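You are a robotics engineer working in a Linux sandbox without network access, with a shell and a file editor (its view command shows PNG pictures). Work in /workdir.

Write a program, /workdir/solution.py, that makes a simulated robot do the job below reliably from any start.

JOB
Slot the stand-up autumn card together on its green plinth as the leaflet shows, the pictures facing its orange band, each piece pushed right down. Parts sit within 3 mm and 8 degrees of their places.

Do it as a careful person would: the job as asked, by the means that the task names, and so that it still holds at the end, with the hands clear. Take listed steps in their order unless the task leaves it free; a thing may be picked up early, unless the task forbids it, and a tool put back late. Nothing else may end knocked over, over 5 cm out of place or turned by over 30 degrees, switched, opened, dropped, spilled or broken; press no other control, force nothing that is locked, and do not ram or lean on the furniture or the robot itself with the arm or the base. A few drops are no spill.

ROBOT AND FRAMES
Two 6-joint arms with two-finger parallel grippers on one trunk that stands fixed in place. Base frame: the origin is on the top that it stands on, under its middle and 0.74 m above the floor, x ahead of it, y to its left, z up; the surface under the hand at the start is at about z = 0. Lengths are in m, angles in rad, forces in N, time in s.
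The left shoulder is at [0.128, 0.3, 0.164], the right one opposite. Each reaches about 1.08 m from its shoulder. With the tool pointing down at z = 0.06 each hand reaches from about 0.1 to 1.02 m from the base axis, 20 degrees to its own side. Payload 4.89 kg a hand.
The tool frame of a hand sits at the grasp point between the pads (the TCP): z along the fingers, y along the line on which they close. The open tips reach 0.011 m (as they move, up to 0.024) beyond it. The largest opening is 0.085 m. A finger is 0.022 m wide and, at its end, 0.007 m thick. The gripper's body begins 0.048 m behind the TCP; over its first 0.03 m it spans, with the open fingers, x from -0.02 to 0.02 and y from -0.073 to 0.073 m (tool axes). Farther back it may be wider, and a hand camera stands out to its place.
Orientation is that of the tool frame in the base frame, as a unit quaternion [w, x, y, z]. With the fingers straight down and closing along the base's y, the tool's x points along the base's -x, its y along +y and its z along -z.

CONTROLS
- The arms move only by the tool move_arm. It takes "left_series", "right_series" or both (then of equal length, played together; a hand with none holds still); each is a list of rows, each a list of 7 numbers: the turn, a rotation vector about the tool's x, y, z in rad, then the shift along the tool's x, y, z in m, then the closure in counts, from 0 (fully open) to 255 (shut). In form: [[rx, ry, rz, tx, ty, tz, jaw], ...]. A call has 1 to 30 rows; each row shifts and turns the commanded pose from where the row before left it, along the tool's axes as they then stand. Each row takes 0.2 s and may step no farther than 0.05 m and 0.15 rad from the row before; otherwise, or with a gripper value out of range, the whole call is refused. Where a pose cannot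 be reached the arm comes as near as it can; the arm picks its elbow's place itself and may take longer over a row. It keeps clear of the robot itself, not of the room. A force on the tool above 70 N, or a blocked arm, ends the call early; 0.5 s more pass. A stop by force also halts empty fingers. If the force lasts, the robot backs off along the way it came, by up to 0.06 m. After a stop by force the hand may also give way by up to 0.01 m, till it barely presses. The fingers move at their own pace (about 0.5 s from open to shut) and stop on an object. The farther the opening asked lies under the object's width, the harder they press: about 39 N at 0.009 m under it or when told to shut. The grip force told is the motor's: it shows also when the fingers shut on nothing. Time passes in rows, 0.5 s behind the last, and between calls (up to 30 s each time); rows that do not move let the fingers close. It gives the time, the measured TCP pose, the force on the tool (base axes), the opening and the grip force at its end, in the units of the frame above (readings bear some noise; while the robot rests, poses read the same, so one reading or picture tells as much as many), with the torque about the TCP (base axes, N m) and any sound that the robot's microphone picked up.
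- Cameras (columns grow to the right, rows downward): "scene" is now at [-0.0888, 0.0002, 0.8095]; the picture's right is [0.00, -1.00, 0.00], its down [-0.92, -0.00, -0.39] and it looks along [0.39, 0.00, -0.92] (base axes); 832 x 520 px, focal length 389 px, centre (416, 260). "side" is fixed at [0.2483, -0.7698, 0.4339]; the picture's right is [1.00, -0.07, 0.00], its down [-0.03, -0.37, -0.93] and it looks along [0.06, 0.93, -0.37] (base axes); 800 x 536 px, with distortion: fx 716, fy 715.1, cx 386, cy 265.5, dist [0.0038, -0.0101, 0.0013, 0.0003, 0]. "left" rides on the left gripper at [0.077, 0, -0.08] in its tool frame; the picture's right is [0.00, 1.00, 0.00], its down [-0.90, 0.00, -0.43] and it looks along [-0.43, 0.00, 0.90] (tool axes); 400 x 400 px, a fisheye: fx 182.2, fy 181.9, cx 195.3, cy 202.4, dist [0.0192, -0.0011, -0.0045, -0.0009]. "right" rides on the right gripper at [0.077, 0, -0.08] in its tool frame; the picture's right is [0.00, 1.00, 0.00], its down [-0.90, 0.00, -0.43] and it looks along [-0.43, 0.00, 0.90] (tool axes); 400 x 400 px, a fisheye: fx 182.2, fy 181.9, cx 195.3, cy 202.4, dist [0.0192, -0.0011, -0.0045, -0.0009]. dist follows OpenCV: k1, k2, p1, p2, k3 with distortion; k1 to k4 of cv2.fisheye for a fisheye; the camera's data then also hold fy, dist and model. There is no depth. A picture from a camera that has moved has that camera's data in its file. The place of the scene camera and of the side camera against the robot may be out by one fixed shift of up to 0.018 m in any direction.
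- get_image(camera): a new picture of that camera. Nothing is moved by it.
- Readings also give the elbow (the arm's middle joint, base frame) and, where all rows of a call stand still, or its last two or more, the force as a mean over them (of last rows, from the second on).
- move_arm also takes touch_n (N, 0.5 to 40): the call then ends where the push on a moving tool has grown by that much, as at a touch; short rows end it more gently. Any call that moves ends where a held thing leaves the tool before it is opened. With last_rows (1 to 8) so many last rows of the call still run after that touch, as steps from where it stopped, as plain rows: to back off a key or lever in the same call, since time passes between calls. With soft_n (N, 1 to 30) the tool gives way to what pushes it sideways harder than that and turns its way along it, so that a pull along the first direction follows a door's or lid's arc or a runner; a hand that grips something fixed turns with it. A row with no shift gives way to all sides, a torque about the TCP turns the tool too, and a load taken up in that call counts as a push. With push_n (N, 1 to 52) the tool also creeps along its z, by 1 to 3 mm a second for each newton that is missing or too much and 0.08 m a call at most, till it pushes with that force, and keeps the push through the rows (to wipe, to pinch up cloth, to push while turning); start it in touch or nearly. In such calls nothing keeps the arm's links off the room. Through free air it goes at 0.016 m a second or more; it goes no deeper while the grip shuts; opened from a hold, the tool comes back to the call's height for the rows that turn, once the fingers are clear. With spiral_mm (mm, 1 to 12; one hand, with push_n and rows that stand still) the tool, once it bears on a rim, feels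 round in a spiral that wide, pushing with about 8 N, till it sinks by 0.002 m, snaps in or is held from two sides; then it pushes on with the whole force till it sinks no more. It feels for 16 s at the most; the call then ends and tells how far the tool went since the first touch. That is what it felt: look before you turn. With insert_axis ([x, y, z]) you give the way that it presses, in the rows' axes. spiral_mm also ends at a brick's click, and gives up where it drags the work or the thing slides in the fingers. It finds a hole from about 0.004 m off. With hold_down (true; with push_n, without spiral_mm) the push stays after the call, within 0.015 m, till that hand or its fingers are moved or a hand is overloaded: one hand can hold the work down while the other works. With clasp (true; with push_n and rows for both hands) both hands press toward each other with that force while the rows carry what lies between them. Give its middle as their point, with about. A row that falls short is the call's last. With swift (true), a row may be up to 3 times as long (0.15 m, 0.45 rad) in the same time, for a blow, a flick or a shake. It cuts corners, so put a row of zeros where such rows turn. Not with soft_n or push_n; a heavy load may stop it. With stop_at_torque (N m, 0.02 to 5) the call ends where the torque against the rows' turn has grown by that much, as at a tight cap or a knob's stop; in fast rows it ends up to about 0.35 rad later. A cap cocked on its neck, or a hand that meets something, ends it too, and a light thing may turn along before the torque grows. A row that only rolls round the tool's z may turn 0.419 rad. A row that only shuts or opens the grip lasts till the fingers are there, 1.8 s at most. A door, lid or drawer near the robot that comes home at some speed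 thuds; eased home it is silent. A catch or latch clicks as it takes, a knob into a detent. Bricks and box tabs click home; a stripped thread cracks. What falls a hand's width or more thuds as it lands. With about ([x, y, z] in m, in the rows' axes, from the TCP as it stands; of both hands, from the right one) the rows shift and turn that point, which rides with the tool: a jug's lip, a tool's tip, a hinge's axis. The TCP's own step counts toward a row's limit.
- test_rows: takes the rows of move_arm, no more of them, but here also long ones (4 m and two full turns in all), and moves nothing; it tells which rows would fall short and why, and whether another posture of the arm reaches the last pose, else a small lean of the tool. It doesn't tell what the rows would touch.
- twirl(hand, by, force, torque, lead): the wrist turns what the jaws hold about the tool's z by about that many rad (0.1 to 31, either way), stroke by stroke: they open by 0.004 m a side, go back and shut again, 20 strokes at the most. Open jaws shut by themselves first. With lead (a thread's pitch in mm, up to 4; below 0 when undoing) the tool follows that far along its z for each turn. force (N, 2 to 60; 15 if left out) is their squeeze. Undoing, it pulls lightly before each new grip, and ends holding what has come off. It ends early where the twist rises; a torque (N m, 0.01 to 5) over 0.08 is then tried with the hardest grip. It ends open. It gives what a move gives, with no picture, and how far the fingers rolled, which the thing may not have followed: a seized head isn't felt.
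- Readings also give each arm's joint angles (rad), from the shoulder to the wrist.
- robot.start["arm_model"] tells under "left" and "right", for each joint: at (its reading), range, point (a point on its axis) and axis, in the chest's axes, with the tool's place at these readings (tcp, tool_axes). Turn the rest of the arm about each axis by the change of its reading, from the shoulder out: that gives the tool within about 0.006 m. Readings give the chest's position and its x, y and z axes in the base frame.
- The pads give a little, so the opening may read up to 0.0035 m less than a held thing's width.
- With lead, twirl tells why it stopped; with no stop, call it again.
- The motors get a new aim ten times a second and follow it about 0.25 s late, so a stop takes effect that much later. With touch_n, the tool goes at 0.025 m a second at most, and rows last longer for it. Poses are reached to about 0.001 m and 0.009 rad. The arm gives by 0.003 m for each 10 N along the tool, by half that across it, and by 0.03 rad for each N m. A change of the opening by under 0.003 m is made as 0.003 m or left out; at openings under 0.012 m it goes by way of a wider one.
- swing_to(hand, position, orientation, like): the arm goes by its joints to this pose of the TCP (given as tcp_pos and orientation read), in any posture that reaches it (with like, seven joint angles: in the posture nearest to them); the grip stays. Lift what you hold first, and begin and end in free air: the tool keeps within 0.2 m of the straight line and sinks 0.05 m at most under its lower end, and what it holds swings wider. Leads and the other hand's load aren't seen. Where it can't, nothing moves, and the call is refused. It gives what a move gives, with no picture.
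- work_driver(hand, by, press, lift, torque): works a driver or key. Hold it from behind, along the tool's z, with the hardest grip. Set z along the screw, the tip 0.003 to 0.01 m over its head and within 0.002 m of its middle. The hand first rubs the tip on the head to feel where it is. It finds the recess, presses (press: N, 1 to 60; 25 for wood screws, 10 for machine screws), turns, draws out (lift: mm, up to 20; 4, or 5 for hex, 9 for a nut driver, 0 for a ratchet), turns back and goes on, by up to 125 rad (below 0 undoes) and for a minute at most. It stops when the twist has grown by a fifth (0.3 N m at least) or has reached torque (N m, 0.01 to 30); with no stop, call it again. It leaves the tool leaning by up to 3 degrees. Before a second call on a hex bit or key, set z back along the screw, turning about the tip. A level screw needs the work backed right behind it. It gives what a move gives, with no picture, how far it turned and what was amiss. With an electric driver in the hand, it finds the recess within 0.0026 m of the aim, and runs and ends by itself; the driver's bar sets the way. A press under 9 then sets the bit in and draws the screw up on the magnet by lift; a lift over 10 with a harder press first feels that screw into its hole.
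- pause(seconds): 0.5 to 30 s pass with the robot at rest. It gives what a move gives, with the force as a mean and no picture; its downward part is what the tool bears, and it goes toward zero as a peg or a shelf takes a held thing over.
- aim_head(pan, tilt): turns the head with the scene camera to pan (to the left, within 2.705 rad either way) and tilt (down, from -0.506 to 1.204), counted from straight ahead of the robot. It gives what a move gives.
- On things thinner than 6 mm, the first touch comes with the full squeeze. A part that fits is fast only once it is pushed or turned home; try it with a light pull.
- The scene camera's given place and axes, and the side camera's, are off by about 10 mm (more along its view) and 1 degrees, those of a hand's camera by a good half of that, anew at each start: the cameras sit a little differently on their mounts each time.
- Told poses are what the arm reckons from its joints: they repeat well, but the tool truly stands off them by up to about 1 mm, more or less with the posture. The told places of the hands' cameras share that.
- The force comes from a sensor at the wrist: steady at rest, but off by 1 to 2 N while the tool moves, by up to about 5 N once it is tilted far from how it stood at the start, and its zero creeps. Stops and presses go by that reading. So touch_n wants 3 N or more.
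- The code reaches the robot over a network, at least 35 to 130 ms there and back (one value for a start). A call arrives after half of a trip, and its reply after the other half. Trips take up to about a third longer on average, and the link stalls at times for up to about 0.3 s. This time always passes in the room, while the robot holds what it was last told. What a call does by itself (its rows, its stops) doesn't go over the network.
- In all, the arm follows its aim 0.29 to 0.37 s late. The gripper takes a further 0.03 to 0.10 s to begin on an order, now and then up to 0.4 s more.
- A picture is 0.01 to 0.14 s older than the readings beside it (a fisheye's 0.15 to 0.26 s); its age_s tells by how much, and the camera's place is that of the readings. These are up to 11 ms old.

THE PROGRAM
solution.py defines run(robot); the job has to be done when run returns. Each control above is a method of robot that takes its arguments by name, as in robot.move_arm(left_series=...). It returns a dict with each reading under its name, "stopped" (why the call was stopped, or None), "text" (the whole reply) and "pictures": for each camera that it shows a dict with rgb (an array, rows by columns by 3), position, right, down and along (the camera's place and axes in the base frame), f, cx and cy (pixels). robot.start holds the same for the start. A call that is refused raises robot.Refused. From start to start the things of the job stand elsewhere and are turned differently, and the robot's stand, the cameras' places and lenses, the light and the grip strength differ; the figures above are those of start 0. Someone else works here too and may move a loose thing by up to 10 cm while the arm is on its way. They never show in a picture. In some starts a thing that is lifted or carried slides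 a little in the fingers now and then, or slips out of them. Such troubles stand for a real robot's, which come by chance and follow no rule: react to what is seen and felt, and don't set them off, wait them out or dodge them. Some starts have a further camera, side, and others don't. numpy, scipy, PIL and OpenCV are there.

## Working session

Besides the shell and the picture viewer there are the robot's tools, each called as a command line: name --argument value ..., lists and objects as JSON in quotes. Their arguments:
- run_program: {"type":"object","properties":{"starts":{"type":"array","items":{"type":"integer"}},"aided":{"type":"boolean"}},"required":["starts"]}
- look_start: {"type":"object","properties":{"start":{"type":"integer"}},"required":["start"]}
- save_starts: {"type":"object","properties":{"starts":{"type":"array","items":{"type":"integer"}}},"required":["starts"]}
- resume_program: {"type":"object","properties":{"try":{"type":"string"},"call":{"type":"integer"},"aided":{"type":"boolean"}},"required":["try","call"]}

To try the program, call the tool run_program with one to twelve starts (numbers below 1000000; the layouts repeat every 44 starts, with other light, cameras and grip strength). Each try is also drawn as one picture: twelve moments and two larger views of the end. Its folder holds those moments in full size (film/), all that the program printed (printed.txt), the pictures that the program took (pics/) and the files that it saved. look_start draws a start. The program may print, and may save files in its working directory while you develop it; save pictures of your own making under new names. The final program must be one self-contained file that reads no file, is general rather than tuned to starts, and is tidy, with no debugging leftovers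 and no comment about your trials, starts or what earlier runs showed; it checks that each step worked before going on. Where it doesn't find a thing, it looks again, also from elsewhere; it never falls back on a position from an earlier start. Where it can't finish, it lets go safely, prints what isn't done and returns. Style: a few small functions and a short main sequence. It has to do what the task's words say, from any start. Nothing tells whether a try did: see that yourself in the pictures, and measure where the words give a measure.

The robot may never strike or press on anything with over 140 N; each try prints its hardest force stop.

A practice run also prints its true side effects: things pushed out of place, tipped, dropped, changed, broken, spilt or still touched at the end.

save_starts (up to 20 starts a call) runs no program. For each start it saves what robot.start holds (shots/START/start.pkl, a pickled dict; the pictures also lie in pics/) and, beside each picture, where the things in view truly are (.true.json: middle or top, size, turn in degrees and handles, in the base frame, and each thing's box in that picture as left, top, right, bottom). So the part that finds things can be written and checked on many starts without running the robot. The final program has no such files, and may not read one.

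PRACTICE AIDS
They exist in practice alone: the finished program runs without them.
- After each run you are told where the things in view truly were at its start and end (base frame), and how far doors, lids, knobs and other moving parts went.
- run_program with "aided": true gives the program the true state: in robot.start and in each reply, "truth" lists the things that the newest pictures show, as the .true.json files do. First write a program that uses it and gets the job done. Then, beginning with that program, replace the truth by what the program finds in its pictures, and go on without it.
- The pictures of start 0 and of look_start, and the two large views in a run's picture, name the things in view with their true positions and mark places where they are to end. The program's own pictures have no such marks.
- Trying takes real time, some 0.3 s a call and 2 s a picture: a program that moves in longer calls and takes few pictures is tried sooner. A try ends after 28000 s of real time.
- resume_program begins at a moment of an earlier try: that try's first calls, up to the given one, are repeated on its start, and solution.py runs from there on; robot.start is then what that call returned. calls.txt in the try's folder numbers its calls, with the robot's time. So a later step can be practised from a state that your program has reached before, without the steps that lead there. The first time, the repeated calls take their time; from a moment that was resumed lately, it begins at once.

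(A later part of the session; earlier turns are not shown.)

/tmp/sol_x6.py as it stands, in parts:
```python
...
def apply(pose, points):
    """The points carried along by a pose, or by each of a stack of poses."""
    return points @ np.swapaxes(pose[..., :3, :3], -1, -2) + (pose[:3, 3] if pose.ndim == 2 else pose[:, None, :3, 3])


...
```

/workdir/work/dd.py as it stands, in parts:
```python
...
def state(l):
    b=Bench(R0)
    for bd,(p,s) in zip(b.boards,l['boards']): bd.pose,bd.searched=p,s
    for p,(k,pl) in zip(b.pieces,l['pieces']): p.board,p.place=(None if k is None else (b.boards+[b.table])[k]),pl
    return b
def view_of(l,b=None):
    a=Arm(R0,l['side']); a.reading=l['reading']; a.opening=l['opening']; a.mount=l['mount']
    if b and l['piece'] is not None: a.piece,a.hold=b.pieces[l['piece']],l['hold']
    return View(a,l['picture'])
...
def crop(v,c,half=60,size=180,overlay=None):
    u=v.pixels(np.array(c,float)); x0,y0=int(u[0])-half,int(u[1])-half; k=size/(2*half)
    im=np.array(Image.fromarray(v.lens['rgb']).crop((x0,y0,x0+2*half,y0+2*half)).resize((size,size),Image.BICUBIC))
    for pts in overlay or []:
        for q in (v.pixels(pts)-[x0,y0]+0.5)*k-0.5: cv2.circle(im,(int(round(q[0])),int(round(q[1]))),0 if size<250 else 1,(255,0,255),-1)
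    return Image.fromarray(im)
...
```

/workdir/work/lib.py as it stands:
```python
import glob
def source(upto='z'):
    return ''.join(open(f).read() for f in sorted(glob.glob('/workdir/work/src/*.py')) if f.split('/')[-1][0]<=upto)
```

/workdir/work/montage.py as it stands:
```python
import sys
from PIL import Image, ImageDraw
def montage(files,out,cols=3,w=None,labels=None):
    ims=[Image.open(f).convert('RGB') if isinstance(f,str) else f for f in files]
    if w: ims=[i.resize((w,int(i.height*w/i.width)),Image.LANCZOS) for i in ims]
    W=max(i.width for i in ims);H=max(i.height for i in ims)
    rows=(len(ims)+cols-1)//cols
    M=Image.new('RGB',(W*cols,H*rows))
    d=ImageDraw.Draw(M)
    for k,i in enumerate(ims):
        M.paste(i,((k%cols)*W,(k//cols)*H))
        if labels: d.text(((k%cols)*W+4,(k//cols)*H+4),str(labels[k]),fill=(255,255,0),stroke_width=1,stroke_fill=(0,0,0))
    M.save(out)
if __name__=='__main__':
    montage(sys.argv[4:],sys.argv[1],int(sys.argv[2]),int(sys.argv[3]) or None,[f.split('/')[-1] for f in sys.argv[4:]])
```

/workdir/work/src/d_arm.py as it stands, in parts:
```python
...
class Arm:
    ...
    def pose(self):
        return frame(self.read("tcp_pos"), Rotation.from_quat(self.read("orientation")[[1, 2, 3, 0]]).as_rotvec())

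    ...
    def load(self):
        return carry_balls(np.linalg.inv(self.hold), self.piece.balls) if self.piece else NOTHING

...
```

```bash
cd /workdir/work; free -m | head -2; cat > t33.py <<'E'
from dd import *
def show(run,ns,c,half=45,piece=None):
    L=pickle.load(open(f'../runs/{run}/log.pkl','rb')); ims=[];lab=[]
    for l in L:
        if ns[0]<=l['n']<=ns[1]:
            v=view_of(l); ov=None
            if piece is not None:
                b=state(l); p=b.pieces[piece]; ov=[apply(p.pose,p.rim[:,:3])] if p.board else None
            ims.append(crop(v,c,half,200,ov)); lab.append('%d %s'%(l['n'],np.round(v.pose[:3,3]*100).astype(int)))
    return ims,lab
if __name__=='__main__':
    I=[];B=[]
    for a in (('026_start26',(172,174),(0.146,0.264,0.03),60,2),('026_start26',(205,240),(0.146,0.264,0.03))):
        i,b=show(*a); I+=i[:5]; B+=b[:5]
    i,b=show('026_start29',(290,335),(0.345,-0.187,0.026),60); I+=i[-9:][:6]; B+=b[-9:][:6]
    montage(I,'/tmp/m.png',6,None,B)
E
python t33.py
```

```text
               total        used        free      shared  buff/cache   available
Mem:            3984         376        3145          13         696        3608
```

View /tmp/m.png

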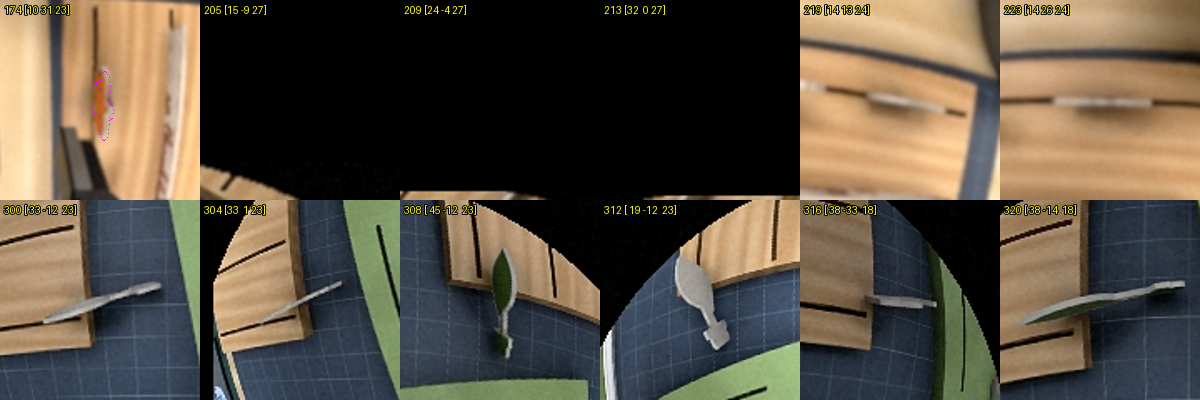

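```bash
cd /workdir/work; wc -l src/*.py; ls; cat build.py; cat ed.py; free -m
```

```text
   89 src/a_geo.py
  103 src/b_kit.py
   96 src/c_kin.py
  254 src/d_arm.py
  246 src/e_see.py
  170 src/f_find.py
  196 src/f_loose.py
  171 src/g_plan.py
  273 src/h_fit.py
   89 src/i_run.py
 1687 total
a.png
aid.py
avg.png
b.png
base.py
build.py
cal1.py
cal2.py
cal6.pkl
cam.py
common.py
dd.py
e1.py
e2.py
e3.py
ed.py
exp1.py
exp2.py
exp3.py
exp4.py
exp5.py
exp6.py
exp7.py
exp8.py
fake.py
feas.py
fit.py
gt016.pkl
kin.py
lib.py
loose1.py
loose2.py
montage.py
off.py
probe.py
run1.py
run2.py
scene0.png
scene1.png
scene2.png
scene3.png
side0.png
side1.png
side2.png
side3.png
sil.py
smoke.py
spy.py
src
src_v1
src_v2
t1.py
t10.py
t11.py
t12.py
t13.py
t14.py
t15.py
t16.py
t17.py
t18.py
t19.py
t2.py
t20.py
t21.py
t22.py
t23.py
t24.py
t25.py
t26.py
t27.py
t28.py
t29.py
t3.py
t30.py
t31.py
t32.py
t33.py
t4.py
t5.py
t6.py
t7.py
t8.py
t9.py
x1.py
x2.py
x3.py
x4.py
x5.py
x6.py
x7.py
import sys; sys.path.insert(0,'/workdir/work')
from lib import source
upto=sys.argv[1]; s=source(upto)
for f in sys.argv[2:]: s+='\n\n'+open('/workdir/work/'+f).read()
open('/workdir/solution.py','w').write(s); compile(s,'solution.py','exec'); print(len(s.splitlines()),'lines')
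def sub(f,old,new,n=1):
    f='/workdir/work/src/'+f+'.py'; s=open(f).read(); assert s.count(old)>=1,(f,old); open(f,'w').write(s.replace(old,new) if n==0 else s.replace(old,new,n))
def cut(f,a,b,new):
    f='/workdir/work/src/'+f+'.py'; s=open(f).read(); i=s.index(a); j=s.index(b,i) if b else len(s); open(f,'w').write(s[:i]+new+s[j:])
               total        used        free      shared  buff/cache   available
Mem:            3984         372        3140          13         705        3611
Swap:              0           0           0
```

```bash
cd /workdir/work; cat src/a_geo.py src/b_kit.py src/c_kin.py
```

```text
"""Slots the stand-up autumn card together on its plinth, in the order of the leaflet."""
import copy
import functools
import itertools
import operator

import cv2
import numpy as np
from scipy.ndimage import gaussian_filter, gaussian_filter1d
from scipy.optimize import differential_evolution, least_squares
from scipy.spatial.distance import cdist
from scipy.spatial.transform import Rotation

X, Y, Z = np.eye(3)
NOTHING = np.empty((0, 4))
FIRST = operator.itemgetter(0)


class Trouble(Exception):
    """A step did not work."""


# ---------------------------------------------------------------- poses (4 x 4 matrices)

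def frame(at=(0, 0, 0), turn=(0, 0, 0)):
    pose = np.eye(4)
    pose[:3, :3] = Rotation.from_rotvec(turn).as_matrix()
    pose[:3, 3] = at
    return pose


def frames(at, turns):
    poses = np.tile(np.eye(4), (len(at), 1, 1))
    poses[:, :3, :3], poses[:, :3, 3] = turns.as_matrix(), at
    return poses


def axes_frame(at, x, z):
    pose = np.eye(4)
    pose[:3] = np.stack([x, np.cross(z, x), z, at], 1)
    return pose


def moved(pose, shift):
    return frame(shift) @ pose


def apply(pose, points):
    """The points carried along by a pose, or by each of a stack of poses."""
    return points @ np.swapaxes(pose[..., :3, :3], -1, -2) + (pose[:3, 3] if pose.ndim == 2 else pose[:, None, :3, 3])


def between(a, b):
    """Turn and shift that lead from pose a to pose b, in the axes of a."""
    step = np.linalg.inv(a) @ b
    return Rotation.from_matrix(step[:3, :3]).as_rotvec(), step[:3, 3]


def distance(a, b):
    """How far apart two poses are, a turn counted at 0.1 m from its axis."""
    turn, shift = between(a, b)
    return np.hypot(np.linalg.norm(shift), 0.1 * np.linalg.norm(turn))


def line_to(a, b, stride=0.04):
    turn, shift = between(a, b)
    count = int(max(np.linalg.norm(shift) / stride, np.linalg.norm(turn) / 0.14)) + 1
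    return [a @ frame(shift * t, turn * t) for t in np.arange(1, count + 1) / count]


def dot(a, b):
    return np.einsum("...i,...i", a, b)


def norm(v):
    return np.sqrt(dot(v, v))


def unit(v):
    return v / (norm(v)[..., None] + 1e-12)


def few(rows, count):
    return rows[::max(1, len(rows) // count)]


def pointing_down(at, yaw=0.0, pitch=0.0):
    return frame(at, yaw * Z) @ frame(turn=(np.pi + pitch) * Y)



# ---------------------------------------------------------------- the kit
# Boards and pieces have x to the right, y to the back and z up, seen from their front.

THICK, SEAT, SLOT_DEPTH, GRID = 0.003, 0.004, 0.01, 0.005


def outline(right, left=None):
    """A closed outline (m) from its right and left side, each given from below as x, z, x, z ... (mm)."""
    right, left = (np.reshape(side, (-1, 2)) / 1000 for side in (right, left or right))
    return np.vstack([right, left[::-1] * [-1, 1]])


FOOT = [9, 0, 11, 3, 11, 10, 14, 10, 14, 17.7]
OUTLINES = {
    "acorn": outline(FOOT + [7.7, 17.7, 11.2, 23.7, 12.6, 31, 11.7, 38, 6, 43, 2.5, 44.5, 0.5, 48],
                     FOOT + [10.8, 17.7, 12.6, 23.7, 12.8, 31, 10.7, 37.5, 5, 43.5, 2, 45]),
    "pumpkin": outline(FOOT + [19, 21.5, 22.3, 27.5, 22.9, 33, 21, 39.5, 16.5, 44, 10, 46, 4, 46, 4, 52.5]),
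    "toadstool": outline(FOOT + [6.5, 17.7, 6.5, 30.2, 19.6, 30.2, 19.4, 34, 17.3, 41, 13, 47, 7, 50.8, 2, 52]),
    "birch": outline(FOOT + [4, 17.7, 4, 29, 17.4, 31.7, 23.5, 36.6, 24.7, 41.2, 21, 43, 24, 47, 24, 52, 20, 54, 22, 61,
                             22, 64.3, 17, 64.3, 17, 69.6, 14.2, 73.6, 12.7, 79.5, 10.5, 82, 3.7, 77.5],
                     FOOT + [4, 17.7, 4, 28, 7.7, 28.7, 14, 35.6, 21, 46.3, 24.7, 58, 23, 61.3, 15.2, 59, 15.6, 72,
                             13.7, 73.4, 9, 71.5, 7, 78.5]),
    "maple": outline(FOOT + [4, 17.7, 4, 29.7, 8.2, 28.8, 17, 30.7, 21, 34, 20.6, 38.2, 24.8, 41.3, 28.3, 51.3, 21, 56.4,
                             21, 62.5, 18, 66.4, 16, 76, 14, 77.3, 1, 75],
                     FOOT + [4, 17.7, 4, 32, 6, 34.4, 13, 34.5, 20.7, 37.4, 24.8, 43.6, 25.2, 48.6, 28.3, 58, 22.3, 59.6,
                             20.7, 67.4, 17, 69.3, 12, 74.7, 3.3, 70]),
    "beech": outline(FOOT + [4, 17.7, 4, 35.8, 11, 41.3, 16.3, 49, 17.8, 58, 16, 68.4, 11.2, 75.5, 4, 84],
                     FOOT + [4, 17.7, 4, 28.5, 6, 28.5, 13.4, 41, 17.3, 52, 17.8, 59, 16, 67.4, 11.4, 74]),
    "backdrop": outline([48, 0, 50, 3, 50, 10, 95, 10, 95, 95, 83.7, 95, 81.7, 92, 81.7, 60, 78.3, 60, 78.3, 92, 76.3, 95]),
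    "tree": outline([0, 50.6, 1.7, 50.6, 1.7, 3, 3.7, 0, 25, 0, 25, 90, 6, 110, -3, 116],
                    [1.7, 50.6, 1.7, 3, 3.7, 0, 36, 0, 36, 116, 27.7, 116, 25.7, 113, 25.7, 102, 22.3, 102, 22.3, 113,
                     20.3, 116]),
    "banner": outline([76.3, 0, 78.3, 3, 78.3, 12, 81.7, 12, 81.7, 3, 83.7, 0, 98, 0, 93, 15, 98, 30]),
}

# Colours as the mean of log(red / green) and log(green / blue), and their spread. Only the trees' backs are printed.
PLAIN = (0.08, 0.13, 0.02)
TINTS = {"acorn": (0.27, 0.47, 0.22), "pumpkin": (0.48, 0.66, 0.27), "toadstool": (0.52, 0.17, 0.38),
         "birch": (0.18, 0.9, 0.38), "maple": (0.68, 0.2, 0.36), "beech": (-0.15, 0.58, 0.19),
         "backdrop": (0.26, 0.42, 0.04), "tree": (0.06, 0.52, 0.34), "banner": (0.15, 0.13, 0.12)}

# The leaflet's steps: piece, its place on the plinth, its turn there, and the height at which its foot meets its slot.
STEPS = [("acorn", (-0.072, -0.047, SEAT), 0, 0.014), ("acorn", (0.072, -0.047, SEAT), 0, 0.014),
         ("pumpkin", (-0.026, -0.047, SEAT), 0, 0.014), ("toadstool", (0.026, -0.047, SEAT), 0, 0.014),
         ("birch", (-0.055, -0.01, SEAT), 0, 0.014), ("maple", (0, -0.01, SEAT), 0, 0.014),
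         ("beech", (0.055, -0.01, SEAT), 0, 0.014), ("backdrop", (0, 0.043, SEAT), 0, 0.014),
         ("tree", (-0.08, 0.043, 0.014), np.pi / 2, 0.099), ("tree", (0.08, 0.043, 0.014), np.pi / 2, 0.099),
         ("banner", (0, 0.019, 0.104), 0, 0.13)]


class Board:
    """The plinth or a holder: a flat block with slots (x, y, length) along its x."""

    def __init__(self, name, size, top, slots):
        self.name, self.size, self.top, self.slots = name, np.array(size), top, slots
        self.pose, self.searched, self.facing = None, name == "plinth", 0.0
        self.corners = np.array([(x * size[0] / 2, y * size[1] / 2, 0) for x in (-1, 1) for y in (-1, 1)])


class Piece:
    """A cut-out; its origin is at its foot. It stands on a board, at a place in that board's frame."""

    def __init__(self, name, goal, turn, entry):
        self.name, self.goal, self.entry = name, frame(goal, turn * Z), entry
        self.outline = OUTLINES[name]
        self.height = self.outline[:, 1].max()
        self.board = self.place = self.lost = None
        low, high = self.outline.min(0) + 0.004, self.outline.max(0) - 0.004
        xs, zs = (np.linspace(a, b, int((b - a) / 0.012) + 2) for a, b in zip(low, high))
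        self.balls = np.array([(x, 0, z, 0.005) for x in xs for z in zs if self.inside(x, z) > -0.003])
        self.face = np.array([(x, 0, z) for x in np.arange(-0.1, 0.1, GRID) for z in np.arange(0, 0.12, GRID)
                              if self.inside(x, z) > 0.0025])
        self.centre = self.face.mean(0)
        self.tints = TINTS[name], TINTS[name] if name == "tree" else PLAIN
        sides = zip(self.outline, np.roll(self.outline, -1, 0) - self.outline)
        self.rim = np.array([(x, 0, z, *unit(np.insert(side, 1, 0))) for corner, side in sides
                             for count in [round(np.linalg.norm(side) / 0.003)] for k in range(count)
                             for x, z in [corner + side * (k + 0.5) / count]])

    def inside(self, x, z):
        """How far the point lies within the outline."""
        return cv2.pointPolygonTest(self.outline.astype(np.float32) * 1000, (x * 1000, z * 1000), True) / 1000

    @property
    def pose(self):
        return self.board.pose @ self.place

    @property
    def fitted(self):
        return self.place is self.goal

    def leave(self):
        """Notes that the piece is no longer at its place."""
        self.lost, self.board, self.place = self.pose, None, None


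def make_boards():
    slots = [(0, 0.043, 0.1006)] + [(x, y, 0.0226) for _, (x, y, _), _, _ in STEPS[:7]]
    return [Board("plinth", (0.21, 0.14), 0.014, slots),
            Board("small holder", (0.156, 0.184), 0.015, [(0, y, 0.146) for y in (-0.07, 0, 0.07)]),
            Board("large holder", (0.23, 0.224), 0.015, [(0, y, 0.22) for y in (-0.09, -0.03, 0.03, 0.09)])]

# ---------------------------------------------------------------- the robot's body

SHOULDER = np.array([0.06, -0.42, 0.164])
UPPER, FORE, OFFSET, WRIST, HAND = 0.425, 0.392, 0.134, 0.1, 0.242
JOINT_LOW = np.array([-2.9, -1.6, 0.25, -1.1, 0.3, -3.02])
JOINT_HIGH = np.array([2.9, 1.9, 2.82, 4.7, 2.85, 3.02])
MIRROR = {"left": np.array([1, -1, 1]), "right": np.array([1, 1, 1])}
TIP = 0.024
LENS = axes_frame([0.077, 0, -0.08], Y, np.array([-0.4305, 0, 0.9026]))


def joints_for(side, pose):
    """Joint angles that reach the pose with the elbow up, or None."""
    x, z, at = (pose[:3, i] * MIRROR[side] for i in (0, 2, 3))
    wrist = at - HAND * z - SHOULDER
    radius = np.hypot(*wrist[:2])
    if radius <= OFFSET:
        return None
    pan = np.arctan2(wrist[1], wrist[0]) - np.arcsin(OFFSET / radius)
    out, across = np.array([[np.cos(pan), np.sin(pan), 0], [-np.sin(pan), np.cos(pan), 0]])
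    link = unit(np.cross(z, across))
    u, v = (wrist - WRIST * link) @ out, (wrist - WRIST * link)[2]
    bend = (u * u + v * v - UPPER ** 2 - FORE ** 2) / (2 * UPPER * FORE)
    if abs(bend) > 1:
        return None
    elbow = np.arccos(bend)
    lift = np.arctan2(u, v) - np.arctan2(FORE * np.sin(elbow), UPPER + FORE * bend)
    return np.array([pan, lift, elbow, lift + elbow + np.arctan2(link[2], link @ out),
                     np.arccos(z @ across), np.arctan2(np.cross(x, link) @ z, -link @ x)])


def rod(a, b, radius, count):
    """A rod as a row of balls (x, y, z, radius)."""
    return np.c_[np.linspace(a, b, count), np.full(count, radius)]


def arm_balls():
    """Balls round shoulder, upper arm, elbow, forearm and wrist, as weights of the arm's six directions."""
    up, across, upper, fore, link, ahead = np.eye(6)
    elbow = UPPER * upper
    first = elbow + FORE * fore
    second = first + OFFSET * across
    third = second + WRIST * link
    return np.vstack([rod(-0.13 * up, 0.02 * up, 0.065, 4), rod(0.05 * across, 0.155 * across, 0.062, 4),
                      rod(0.138 * across + 0.05 * upper, elbow + 0.138 * across, 0.052, 10),
                      rod(elbow + 0.02 * across, elbow + 0.15 * across, 0.06, 4),
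                      rod(elbow + 0.06 * fore, first, 0.042, 9), rod(first - 0.015 * across, second, 0.042, 5),
                      rod(second - 0.01 * link, third, 0.042, 4),
                      rod(third - 0.02 * ahead, third + 0.12 * ahead, 0.042, 5)])


ARM_BALLS, ROOT, FOREARM_END = arm_balls(), 18, 31


def posture(side, q):
    """The tool's pose and the balls round the arm at these joint angles."""
    out, across = np.array([[np.cos(q[0]), np.sin(q[0]), 0], [-np.sin(q[0]), np.cos(q[0]), 0]])
    upper, fore, link, normal = (np.sin(a) * out + np.cos(a) * Z for a in
                                 (q[1], q[1] + q[2], q[1] + q[2] - q[3] + np.pi / 2, q[1] + q[2] - q[3] + np.pi))
    z = np.cos(q[4]) * across + np.sin(q[4]) * normal
    x = -np.cos(q[5]) * link - np.sin(q[5]) * (np.cos(q[4]) * normal - np.sin(q[4]) * across)
    at = SHOULDER + UPPER * upper + FORE * fore + OFFSET * across + WRIST * link + HAND * z
    centres = SHOULDER + ARM_BALLS[:, :6] @ [Z, across, upper, fore, link, z]
    return axes_frame(*(v * MIRROR[side] for v in (at, x, z))), np.c_[centres * MIRROR[side], ARM_BALLS[:, 6]]


def tip_reach(opening):
    """How far the fingertips stand beyond the tool point at this opening."""
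    return TIP - 0.013 * (opening / 0.085) ** 2.5


@functools.cache
def hand_balls(opening):
    """Balls round the gripper and its camera, in the tool frame."""
    half, tip = opening / 2, tip_reach(opening)
    finger = [(x, half + y, tip - z, r) for x in (-0.006, 0.006)
              for y, z, r in ((0.003, 0.005, 0.005), (0.005, 0.016, 0.007), (0.008, 0.03, 0.009))]
    finger += [(0, half + 0.013, tip - 0.046, 0.016), (0, 0.032 + half * 0.55, tip - 0.063, 0.016),
               (0, 0.04 + half * 0.3, -0.065, 0.02)]
    body = [(0, 0, -0.09, 0.042), (0.05, 0, -0.11, 0.02), (0.082, 0, -0.092, 0.025)]
    return np.vstack([finger, np.array(finger) * [1, -1, 1, 1], body])


def carry_balls(pose, balls):
    return np.c_[apply(pose, balls[:, :3]), balls[:, 3]]


def gap(a, b):
    return (cdist(a[:, :3], b[:, :3]) - a[:, 3:] - b[:, 3]).min() if len(a) and len(b) else np.inf


MAST = np.vstack([rod([0, 0, 0], [0, 0, 0.05], 0.05, 2), rod([-0.1, 0, 0.1], [0.055, 0, 0.1], 0.028, 7),
                  rod([-0.01, 0, 0.12], [-0.15, 0, 0.74], 0.022, 24),
                  rod([-0.11, -0.05, 0.81], [-0.11, 0.05, 0.81], 0.06, 3)])
```

```bash
cd /workdir/work; cat src/d_arm.py src/e_see.py
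```

```text
# ---------------------------------------------------------------- moving

WIDE, AJAR, SHUT = 0.085, 0.024, 0.0
PATIENCE = 3000


class Arm:
    """One arm with its last readings, its camera's mount, the piece it holds and its pose on that piece."""

    def __init__(self, robot, side):
        self.robot, self.side, self.reading = robot, side, robot.start
        self.opening, self.piece, self.hold = WIDE, None, None
        self.mount, self.calibrated, self.caution = np.eye(4), False, 0.0

    def read(self, key):
        return np.array(self.reading[f"{self.side}_{key}"])

    @property
    def pose(self):
        return frame(self.read("tcp_pos"), Rotation.from_quat(self.read("orientation")[[1, 2, 3, 0]]).as_rotvec())

    @property
    def load(self):
        return carry_balls(np.linalg.inv(self.hold), self.piece.balls) if self.piece else NOTHING

    def stance(self, pose):
        return Stance(self.side, pose, self.opening, self.load)

    def rows(self, poses):
        jaw = int(round(255 * (1 - self.opening / WIDE)))
        return [[*map(float, np.concatenate(step)), jaw] for step in map(between, [self.pose] + poses, poses)]

    def play(self, poses, **how):
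        """Runs through the poses. Returns why the arm stopped early, or None."""
        rows = self.rows(poses)
        for first in range(0, len(rows), 30):
            self.reading = self.robot.move_arm(**{f"{self.side}_series": rows[first:first + 30]}, **how)
            if self.reading["stopped"]:
                return self.reading["stopped"]
        return None

    def follow(self, *legs):
        """Runs through each list of poses and halts after it. An arm that falls short keeps more room from then on."""
        for poses in legs:
            if len(poses) > 1 or distance(self.pose, poses[0]) > 0.0005:
                stopped = self.play(poses)
                if stopped or distance(self.pose, poses[-1]) > 0.008:
                    self.caution += 0 if stopped else 0.003
                    raise Trouble(f"the {self.side} arm did not arrive: {stopped or 'out of reach'}")

    def go(self, pose, stride=0.04):
        self.follow(line_to(self.pose, pose, stride))

    def feel(self, pose, force=4, stride=0.002):
        """Goes toward the pose till it touches something. Returns whether it did."""
        return self.play(line_to(self.pose, pose, stride), touch_n=force) is not None

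    def grip(self, opening):
        self.opening = opening
        self.play([self.pose] * 2)


class Bench:
    """The robot and what it knows of the kit."""

    def __init__(self, robot):
        self.arms = {side: Arm(robot, side) for side in MIRROR}
        self.boards = make_boards()
        self.table = Board("table", (0, 0), 0, [])
        self.table.pose = np.eye(4)
        self.pieces = [Piece(*step) for step in STEPS]

    @property
    def overdue(self):
        return max(arm.reading["clock"] for arm in self.arms.values()) > PATIENCE

    @property
    def plinth(self):
        return self.boards[0]

    @property
    def holders(self):
        return self.boards[1:]

    @property
    def missing(self):
        held = [arm.piece for arm in self.arms.values()]
        return [piece for piece in self.pieces if piece.board is None and piece not in held]

    @property
    def far_side(self):
        """The leaflet stands no nearer than this."""
        return max([0.37] + [board.pose[0] @ [*corner, 1] for board in self.boards if board.pose is not None
                             for corner in board.corners]) + 0.01

    def other(self, arm):
        return next(other for other in self.arms.values() if other is not arm)

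    def ground(self, points):
        """The height of the table or the board under each point."""
        heights = np.zeros(points.shape[:-1])
        for board in self.boards:
            x, y, _ = np.moveaxis(np.abs(apply(np.linalg.inv(board.pose), points)), -1, 0)
            heights[(x < board.size[0] / 2) & (y < board.size[1] / 2)] = board.top
        return heights

    def clearance(self, balls):
        """How far the balls keep from the table and the boards."""
        rooms = [balls[:, 2]] + [norm(np.maximum(np.abs(apply(np.linalg.inv(board.pose), balls[:, :3]))
                                                 - [*board.size / 2, board.top], 0)) for board in self.boards]
        return np.min(rooms - balls[:, 3])

    def standing(self, but=None):
        """Balls round the standing pieces. The far half of a holder counts as full until it has been searched."""
        balls = [carry_balls(piece.pose, piece.balls) for piece in self.pieces if piece.board and piece is not but]
        for holder in self.holders:
            if holder.pose is not None and not holder.searched:
                tops = apply(holder.pose, [(t * length, y, 0.115) for _, y, length in holder.slots
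                                           for t in np.linspace(-0.4, 0.4, 12)])
                balls += [(*top, 0.005) for top in tops if top[0] > holder.pose[0, 3]]
        return np.vstack([NOTHING] + balls)


class Stance:
    """An arm with its tool at a pose: joint angles, balls round it all, and those that the robot keeps off itself."""

    def __init__(self, side, pose, opening=AJAR, *load):
        self.side, self.q, self.balls = side, joints_for(side, pose), NOTHING
        if self.q is not None:
            links = posture(side, self.q)[1]
            self.balls = np.vstack([links, carry_balls(pose, np.vstack([hand_balls(opening), *load]))])
            self.guarded = np.vstack([links[FOREARM_END:], carry_balls(pose, hand_balls(WIDE)[:-2])])

    def leeway(self, bench, things):
        """Spare room to the joints' ends, the robot, the things, the boards and the leaflet behind them."""
        if self.q is None:
            return -1.0
        x, _, z, radius = self.balls[FOREARM_END:].T
        behind = np.maximum((bench.far_side - x) * 0.89 + z * 0.45, np.minimum(z - 0.28, 0.63 - x))
        body = min(0.3 * np.minimum(self.q - JOINT_LOW, JOINT_HIGH - self.q).min(), gap(self.balls, MAST) - 0.01,
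                   3 * (gap(self.guarded, self.balls[:ROOT]) - 0.029),
                   gap(self.balls[FOREARM_END:], self.balls[:ROOT]) - 0.015)
        return min(body - bench.arms[self.side].caution, gap(self.balls, things) - 0.004, (z - radius).min() - 0.016,
                   (behind - radius).min())


def resting_pose(side, bearing):
    at = np.array([SHOULDER[0] + 0.33 * np.cos(bearing), SHOULDER[1] + 0.33 * np.sin(bearing), 0.38])
    return pointing_down(at * MIRROR[side], bearing * MIRROR[side][1] + np.pi / 2)


BEARINGS = (0.2, -0.3, 0.6, -0.9, -1.5, -2.1)
RESTING = {side: [Stance(side, resting_pose(side, bearing), WIDE) for bearing in BEARINGS] for side in MIRROR}


def sweep_room(arm, stances, things):
    """Spare room of the shoulder, which swings low over the table, on its way to these stances."""
    pans = [joints_for(arm.side, arm.pose)[0]] + [stance.q[0] for stance in stances]
    balls = [(*(SHOULDER + reach * np.array([-np.sin(pan), np.cos(pan), 0])) * MIRROR[arm.side], 0.062)
             for pan in np.arange(min(pans), max(pans) + 0.04, 0.08) for reach in (0.12, 0.155)]
    return gap(np.array(balls), things) - 0.004


def best_rest(bench, arm, stances, things):
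    """Where the other arm is out of the way of these stances: the spare room and its pose."""
    other, balls = bench.other(arm), np.vstack([stance.balls for stance in stances])
    rests = sorted(zip(RESTING[other.side], BEARINGS),
                   key=lambda rest: distance(other.pose, resting_pose(other.side, rest[1])) > 0.02)
    best = (-np.inf, None)
    for stance, bearing in rests:
        room = min(gap(balls, stance.balls) - 0.05, sweep_room(other, [stance], things), 0.005)
        if room > best[0]:
            best = (room, resting_pose(other.side, bearing))
        if room == 0.005:
            break
    return best


def room_for(bench, arm, stances, things):
    """The least spare room at these stances, up to 5 mm."""
    room = min(stance.leeway(bench, things) for stance in stances)
    if room < -0.03:
        return room
    return min(room, sweep_room(arm, stances, things), best_rest(bench, arm, stances, things)[0])


def is_free(bench, arm, pose):
    return room_for(bench, arm, [arm.stance(pose)], bench.standing()) > 0.002


def swing(side, a, b):
    """Poses from a to b with all joints turning evenly."""
    qa, qb = joints_for(side, a), joints_for(side, b)
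    for count in itertools.count(max(1, int(np.abs(qb - qa).max() / 0.14))):
        poses = [posture(side, q)[0] for q in np.linspace(qa, qb, count + 1)]
        if all(len(line_to(p, q, 0.045)) == 1 for p, q in zip(poses, poses[1:])):
            return poses[1:]


def routes(arm, goal):
    """Ways to the goal as lists of legs: up, across and down, at growing heights and by way of a resting pose."""
    for via, height in itertools.product((None, BEARINGS[0]), (0, 0.2, 0.26, 0.32, 0.38)):
        a, b = (moved(p, max(0, height - p[2, 3]) * Z) for p in (arm.pose, goal))
        if all(joints_for(arm.side, p) is not None for p in (a, b)):
            stops = [a, b] if via is None else [a, resting_pose(arm.side, via), b]
            across = [p for pair in zip(stops, stops[1:]) for p in swing(arm.side, *pair)]
            yield line_to(arm.pose, a), across, line_to(b, goal)


def clear_way(bench, arm, goal, room_left):
    """The legs of the lowest clear way to the goal; room_left(stances) tells how much room the other arm leaves."""
    things = bench.standing()

    def room(legs, margins):
        stances = [(arm.stance(pose), margin) for leg, margin in zip(legs, margins) for pose in leg]
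        return min(room_left([stance for stance, _ in stances]),
                   *(min(stance.leeway(bench, things), gap(stance.balls[FOREARM_END:], things) - margin)
                     for stance, margin in stances))

    needed = min(room([[arm.pose, goal]], [0]), 0.002) - 0.002
    best, most = None, -np.inf
    for legs in routes(arm, goal):
        spare = room(legs, (0, 0.015, 0))
        if spare > most:
            best, most = legs, spare
        if spare >= needed:
            break
    if most < max(needed - 0.012, -0.1):
        raise Trouble(f"there is no clear way for the {arm.side} arm")
    return best


def go_round(bench, arm, goal):
    """Takes the arm to the goal while the other one stays where it is."""
    other = bench.other(arm)
    rival = other.stance(other.pose).balls
    arm.follow(*clear_way(bench, arm, goal, lambda stances: min(gap(s.balls, rival) for s in stances) - 0.05))


def travel(bench, arm, goal, *then):
    """Takes the arm to the goal, once the other one rests clear of the way and of the poses that follow."""
    other, things, later = bench.other(arm), bench.standing(), [arm.stance(pose) for pose in then]
    legs = clear_way(bench, arm, goal, lambda stances: best_rest(bench, arm, stances + later, things)[0])
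    rest = best_rest(bench, arm, [arm.stance(pose) for leg in legs for pose in leg] + later, things)[1]
    if distance(other.pose, rest) > 0.02:
        go_round(bench, other, rest)
    arm.follow(*legs)


def view_pose(at, yaw):
    """The pose of a hand that points down and has its camera at this point."""
    return pointing_down(at, yaw) @ frame(-LENS[:3, 3])


# ---------------------------------------------------------------- seeing

class View:
    """A picture from a hand's camera, with the pose that the tool had."""

    def __init__(self, arm, picture):
        self.arm, self.lens, self.tool = arm, picture, frame(arm.read("tcp_pos"))
        self.tool[:3, :3] = np.stack([picture[key] for key in ("right", "down", "along")], 1) @ LENS[:3, :3].T
        self.hand = carry_balls(self.tool, np.vstack([hand_balls(arm.opening), arm.load]))
        self.hand = self.hand[np.linalg.norm(self.hand[:, :3] - self.pose[:3, 3], axis=1) > 0.05]
        self.shade = np.log(picture["rgb"].astype(np.float32) + 25)
        self.slopes = [cv2.Sobel(self.shade, -1, *order, scale=1 / 8) for order in ((1, 0), (0, 1))]

    @property
    def pose(self):
        return self.tool @ LENS @ self.arm.mount

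    def pixels(self, points):
        pose, lens = self.pose, self.lens
        local = (points - pose[:3, 3]) @ pose[:3, :3]
        aside = norm(local[..., :2]) + 1e-12
        angle = np.arctan2(aside, local[..., 2])
        scale = angle / aside * np.polyval([*lens["dist"][::-1], 1], angle ** 2)
        return local[..., :2] * scale[..., None] * [lens["f"], lens["fy"]] + [lens["cx"], lens["cy"]]

    def sample(self, pixels, image=None):
        pixels = pixels.astype(np.float32)
        return cv2.remap(self.shade if image is None else image, pixels, None, cv2.INTER_CUBIC,
                         borderMode=cv2.BORDER_REPLICATE)

    def depths(self, things):
        """For each pixel, how far off the nearest ball of the hand and the things is; 0 outside the lens's circle."""
        height, width = self.shade.shape[:2]
        depths = cv2.circle(np.zeros((height, width), np.float32), (width // 2, height // 2), int(0.48 * height), 9, -1)
        balls = np.vstack([self.hand, things])
        away, pixels = norm(balls[:, :3] - self.pose[:3, 3]), self.pixels(balls[:, :3])
        for k in np.argsort(-away):
            radius = (balls[k, 3] + 0.002) / away[k] * self.lens["f"]
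            cv2.circle(depths, np.round(pixels[k]).astype(int), round(radius), float(away[k]), -1)
        return depths

    def sees(self, points, depths):
        """Which of these rows of points are in the picture with nothing before them."""
        nearest = cv2.remap(depths, self.pixels(points).astype(np.float32), None, cv2.INTER_NEAREST)
        return norm(points - self.pose[:3, 3]) < nearest - 0.002


class Sight:
    """A view of the bench as it stands, but for one piece. Poses that are matched in it count from its base."""

    def __init__(self, bench, view, but=None, base=np.eye(4)):
        self.view, self.base, self.ground, self.depths = view, base, bench.ground, view.depths(bench.standing(but))

    def shows(self, points, margin=0):
        return self.view.sees(points, self.depths) & (points[..., 2] > self.ground(points) + margin)


def look(arm):
    arm.reading = arm.robot.pause(seconds=0.5)
    return View(arm, arm.robot.get_image(camera=arm.side)["pictures"][arm.side])


EDGE, FALL, DARK, LIGHT = range(4)


def board_marks(board, eye):
    """Rows of point, direction and kind along a board's slots and rims, for a camera at eye in its frame."""
    marks = []
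    for x, y, length in board.slots:
        marks += [(x + t, y, board.top, *X, DARK) for t in np.linspace(-1, 1, int(length / 0.006) + 1) * (length / 2 - 0.004)]
        marks += [(x + end * length / 2, y, board.top, *-end * Y, FALL) for end in (-1, 1)] * 2
    for out, along in ((X, Y), (Y, -X), (-X, -Y), (-Y, X)):
        reach, half = np.abs([out[:2], along[:2]]) @ board.size / 2
        marks += [(*(out * reach + along * t + board.top * Z), *along, FALL if eye @ out > reach + 0.03 else EDGE)
                  for t in np.arange(0.005 - half, half, 0.007)]
    return np.array(marks)


def mark_pixels(view, pose, marks):
    """Where the marks fall in the picture, and the direction across each."""
    pixels = view.pixels(apply(pose, marks[:, :3]))
    along = unit(view.pixels(apply(pose, marks[:, :3] + 0.001 * marks[:, 3:6])) - pixels)
    return pixels, np.stack([-along[:, 1], along[:, 0]], 1)


def trace(view, pose, marks, reach):
    """Searches across each mark, reach pixels far. Returns the pixels found, the directions and their contrast."""
    pixels, across = mark_pixels(view, pose, marks)
    steps = np.arange(-reach - 5, reach + 5.1, 0.25)
    slope = gaussian_filter1d(view.sample(pixels[:, None] + steps[:, None] * across[:, None]), 2, axis=1, order=1) * 4
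    rise, index = slope.mean(2), np.arange(len(steps))
    half = 0.0017 * view.lens["f"] / np.linalg.norm(apply(pose, marks[:, :3]) - view.pose[:3, 3], axis=1)
    half = np.round(4 * np.clip(half, 1, 4)).astype(int)[:, None]
    before, after = (np.take_along_axis(rise, np.clip(index + side * half, 0, len(steps) - 1), 1) for side in (-1, 1))
    band = (after - before) / 2 - 0.2 * np.abs(after + before)
    scores = np.choose(marks[:, 6:].astype(int), [np.linalg.norm(slope, axis=2) / np.sqrt(3), -rise, band, -band])
    best = np.where(np.abs(steps) <= reach, scores, -1).argmax(1)
    low, top, high = (scores[np.arange(len(marks)), best + k] for k in (-1, 0, 1))
    offset = steps[best] + 0.25 * np.clip((high - low) / np.maximum(2 * (2 * top - low - high), 1e-6), -0.5, 0.5)
    return pixels + offset[:, None] * across, across, np.where(top >= np.maximum(low, high), top, 0)


def fit(sights, pose_of, start, spread, reaches):
    """Adjusts values, expected within a spread, till the marks of each (view, marks) lie on what the view shows.

    pose_of(values, view) places the marks. Returns the values and the share of marks that were met in each view."""
    values, spread = np.array(start, float), np.array(spread)
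    for reach in reaches:
        found = [trace(view, pose_of(values, view), marks, reach) for view, marks in sights]

        def misses(values):
            return [np.where(contrast > 0.025, np.sum(
                (view.pixels(apply(pose_of(values, view), marks[:, :3])) - pixels) * across, 1), 9)
                for (view, marks), (pixels, across, contrast) in zip(sights, found)]

        values = least_squares(lambda v: np.concatenate([*misses(v), 0.3 * (v - start) / spread]), values,
                               loss="cauchy", f_scale=reach / 5, x_scale=spread, max_nfev=12).x
    return values, [np.mean(np.abs(miss) < 0.6) for miss in misses(values)]


def on_table(values, view=None):
    return frame((values[0], values[1], 0), values[2] * Z)


def table_values(pose):
    return pose[0, 3], pose[1, 3], np.arctan2(pose[1, 0], pose[0, 0])


def board_sight(view, board, pose, things):
    marks = board_marks(board, apply(np.linalg.inv(pose), view.pose[:3, 3]))
    return view, marks[view.sees(apply(pose, marks[None, :, :3]), view.depths(things))[0]]


def fit_board(view, board, pose, things, reaches=(4, 2, 1.5)):
    """The board's pose near a guess, and the share of its marks that the picture bears out."""
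    sight = board_sight(view, board, pose, things)
    if len(sight[1]) < 30:
        return pose, 0.0
    values, (share,) = fit([sight], on_table, table_values(pose), (0.02, 0.02, 0.2), reaches)
    return on_table(values), share


def fit_mount(views, board, pose, things, reaches):
    """Like fit_board, with the camera's error on its mount unknown too. Returns pose, error and shares."""
    def seeming(values, view):
        return view.pose @ np.linalg.inv(view.pose @ frame(values[3:6], values[6:])) @ on_table(values)

    sights = [board_sight(view, board, pose, things) for view in views]
    if min(len(marks) for _, marks in sights) < 30:
        return pose, np.eye(4), [0.0]
    values, shares = fit(sights, seeming, [*table_values(pose), *np.zeros(6)], [0.03, 0.03, 0.3] + [0.006] * 3 + [0.012] * 3,
                         reaches)
    return on_table(values), frame(values[3:6], values[6:]), shares


CELL, CELLS = 0.002, 340


def from_above(view, height, cell=CELL):
    """The picture laid out on a level plane under the camera, and which of its cells are in view."""
    side = (np.arange(CELLS) - CELLS // 2) * cell
    points = np.dstack([*np.meshgrid(side + view.pose[0, 3], side + view.pose[1, 3]), np.full((CELLS, CELLS), height)])
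    return view.sample(view.pixels(points)), view.sees(points, view.depths(NOTHING))


def likeness(board, maps, flip):
    """For each cell, how well the board matches if it lies there along the rows."""
    def part(name, x, y, width, height):
        mean = cv2.blur(maps[name], (max(1, round(width / CELL)), max(1, round(height / CELL))))
        return np.roll(mean, (-round(flip * y / CELL), -round(flip * x / CELL)), (0, 1))

    width, depth = board.size
    slots = [part("line", x, y, length, 0) for x, y, length in board.slots]
    rims = [part("row", 0, side * depth / 2, width, 0) + part("column", side * width / 2, 0, 0, depth) for side in (-1, 1)]
    colour = part("green" if board.name == "plinth" else "wood", 0, 0, width, depth)
    return (np.mean(slots, 0) + np.sum(rims, 0) / 4 + colour) / 3


def spot_boards(view, boards):
    """Where in the picture each board matches best: a list of (likeness, pose)."""
    flat, valid = from_above(view, 0.015)
    red, green, blue = cv2.split(flat)
    layers = np.dstack([flat, valid * ((green > red) & (green > blue + 0.12)),
                        valid * ((red > green + 0.12) & (green > blue + 0.05)), valid]).astype(np.float32)
    best = [(0.0, None)] * len(boards)
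    for yaw in np.radians(np.arange(0, 180, 2)):
        turn = cv2.getRotationMatrix2D((CELLS // 2, CELLS // 2), np.degrees(yaw), 1)
        shade, (green, wood, valid) = cv2.warpAffine(flat, turn, (CELLS, CELLS), borderMode=cv2.BORDER_REPLICATE), \
            cv2.split(cv2.warpAffine(layers[..., 3:], turn, (CELLS, CELLS)))
        maps = {"green": green, "wood": wood}
        for name, axis, along in (("row", 0, (7, 1)), ("column", 1, (1, 7))):
            smooth = cv2.blur(shade, along)
            step = functools.reduce(np.maximum, cv2.split(np.abs(np.roll(smooth, 1, axis) - np.roll(smooth, -1, axis))))
            maps[name] = cv2.dilate(np.minimum(step / 0.3, 1) * valid, np.ones(along) [:3, :3])
        grey = cv2.blur(shade[..., 1], (5, 1))
        dip = np.minimum(np.roll(grey, 2, 0), np.roll(grey, -2, 0)) - grey
        maps["line"] = cv2.dilate(np.clip(dip / 0.25, 0, 1) * valid, np.ones((3, 1)))
        for k, board in enumerate(boards):
            for flip in (1, -1) if board.name == "plinth" else (1,):
                _, score, _, cell = cv2.minMaxLoc(likeness(board, maps, flip))
                if score > best[k][0]:
                    pose = on_table((*view.pose[:2, 3], yaw)) @ frame((*(np.array(cell) - CELLS // 2) * CELL, 0))
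                    best[k] = (score, pose @ frame(turn=(flip < 0) * np.pi * Z))
    return best


def rim_match(sight, rim, poses):
    """For each pose of a piece, how much of its silhouette and white cut edge shows."""
    view, poses, outward = sight.view, sight.base @ poses, np.cross(Y, rim[:, 3:])
    turn, eye = np.swapaxes(poses[:, :3, :3], 1, 2), apply(np.linalg.inv(poses), view.pose[None, :3, 3])
    points, level = apply(poses, rim[:, :3]), np.abs(poses[:, 2:3, 1])
    pixels = view.pixels(points)
    along, thick = (view.pixels(points + way @ turn) - pixels for way in (0.003 * rim[:, 3:], THICK / 2 * Y[None]))
    length = np.minimum(norm(along), 1.5) * sight.shows(points, THICK * (1 - 2 * level))
    along, cut_seen = unit(along), dot(eye - rim[:, :3], outward) > 0
    across = along[..., ::-1] * [-1, 1]
    silhouette = pixels + thick * np.sign(eye[..., 1:2]) * np.where(cut_seen, -1, 1)[..., None]
    slopes = np.stack([view.sample(silhouette, slope) for slope in view.slopes], -1)
    steep, slanted = (norm(dot(slopes, way[..., None, :])) for way in (across, along))
    aside = across * (np.abs(dot(thick, across))[..., None] + 1.4)
    left, middle, right = (view.sample(pixels + side * aside)[..., 2] for side in (-1, 0, 1))
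    lit = cut_seen & ((outward @ turn)[..., 2] > 0.3) & (level < 0.5)
    contrast = np.where(lit, middle - np.maximum(left, right), steep - 0.7 * slanted)
    return dot(length, np.tanh(np.maximum(contrast, 0) / 0.1) - 0.3)


def face_match(sight, piece, poses):
    """For each pose of the piece, how well the colour of its face agrees."""
    view, poses = sight.view, sight.base @ poses
    points = apply(poses, few(piece.face, 60))
    seen, eye = sight.shows(points, -0.001), view.pose[:3, 3] - points.mean(1)
    tints, weights = -np.diff(view.sample(view.pixels(points))), seen / (seen.sum(1)[:, None] + 1e-9)
    tint = np.sum(tints * weights[..., None], 1)
    spread = np.sqrt(dot(norm(tints - tint[:, None]) ** 2, weights))
    slant = dot(unit(eye), poses[:, :3, 1])
    due = np.where(slant[:, None] < 0, *piece.tints)
    wrong = np.hypot(norm(tint - due[:, :2]), 0.15 * np.log((spread + 0.04) / (due[:, 2] + 0.04)))
    area = seen.mean(1) * len(piece.face) * np.maximum(np.abs(slant) - 0.15, 0)
    return np.sqrt(area) * GRID * view.lens["f"] / norm(eye) * (0.6 - np.minimum(wrong * 3, 1.2))


def match(sights, piece, poses):
    """How well the piece matches at each of these poses."""
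    return np.mean([rim_match(sight, piece.rim, poses) + face_match(sight, piece, poses) for sight in sights], 0)
```

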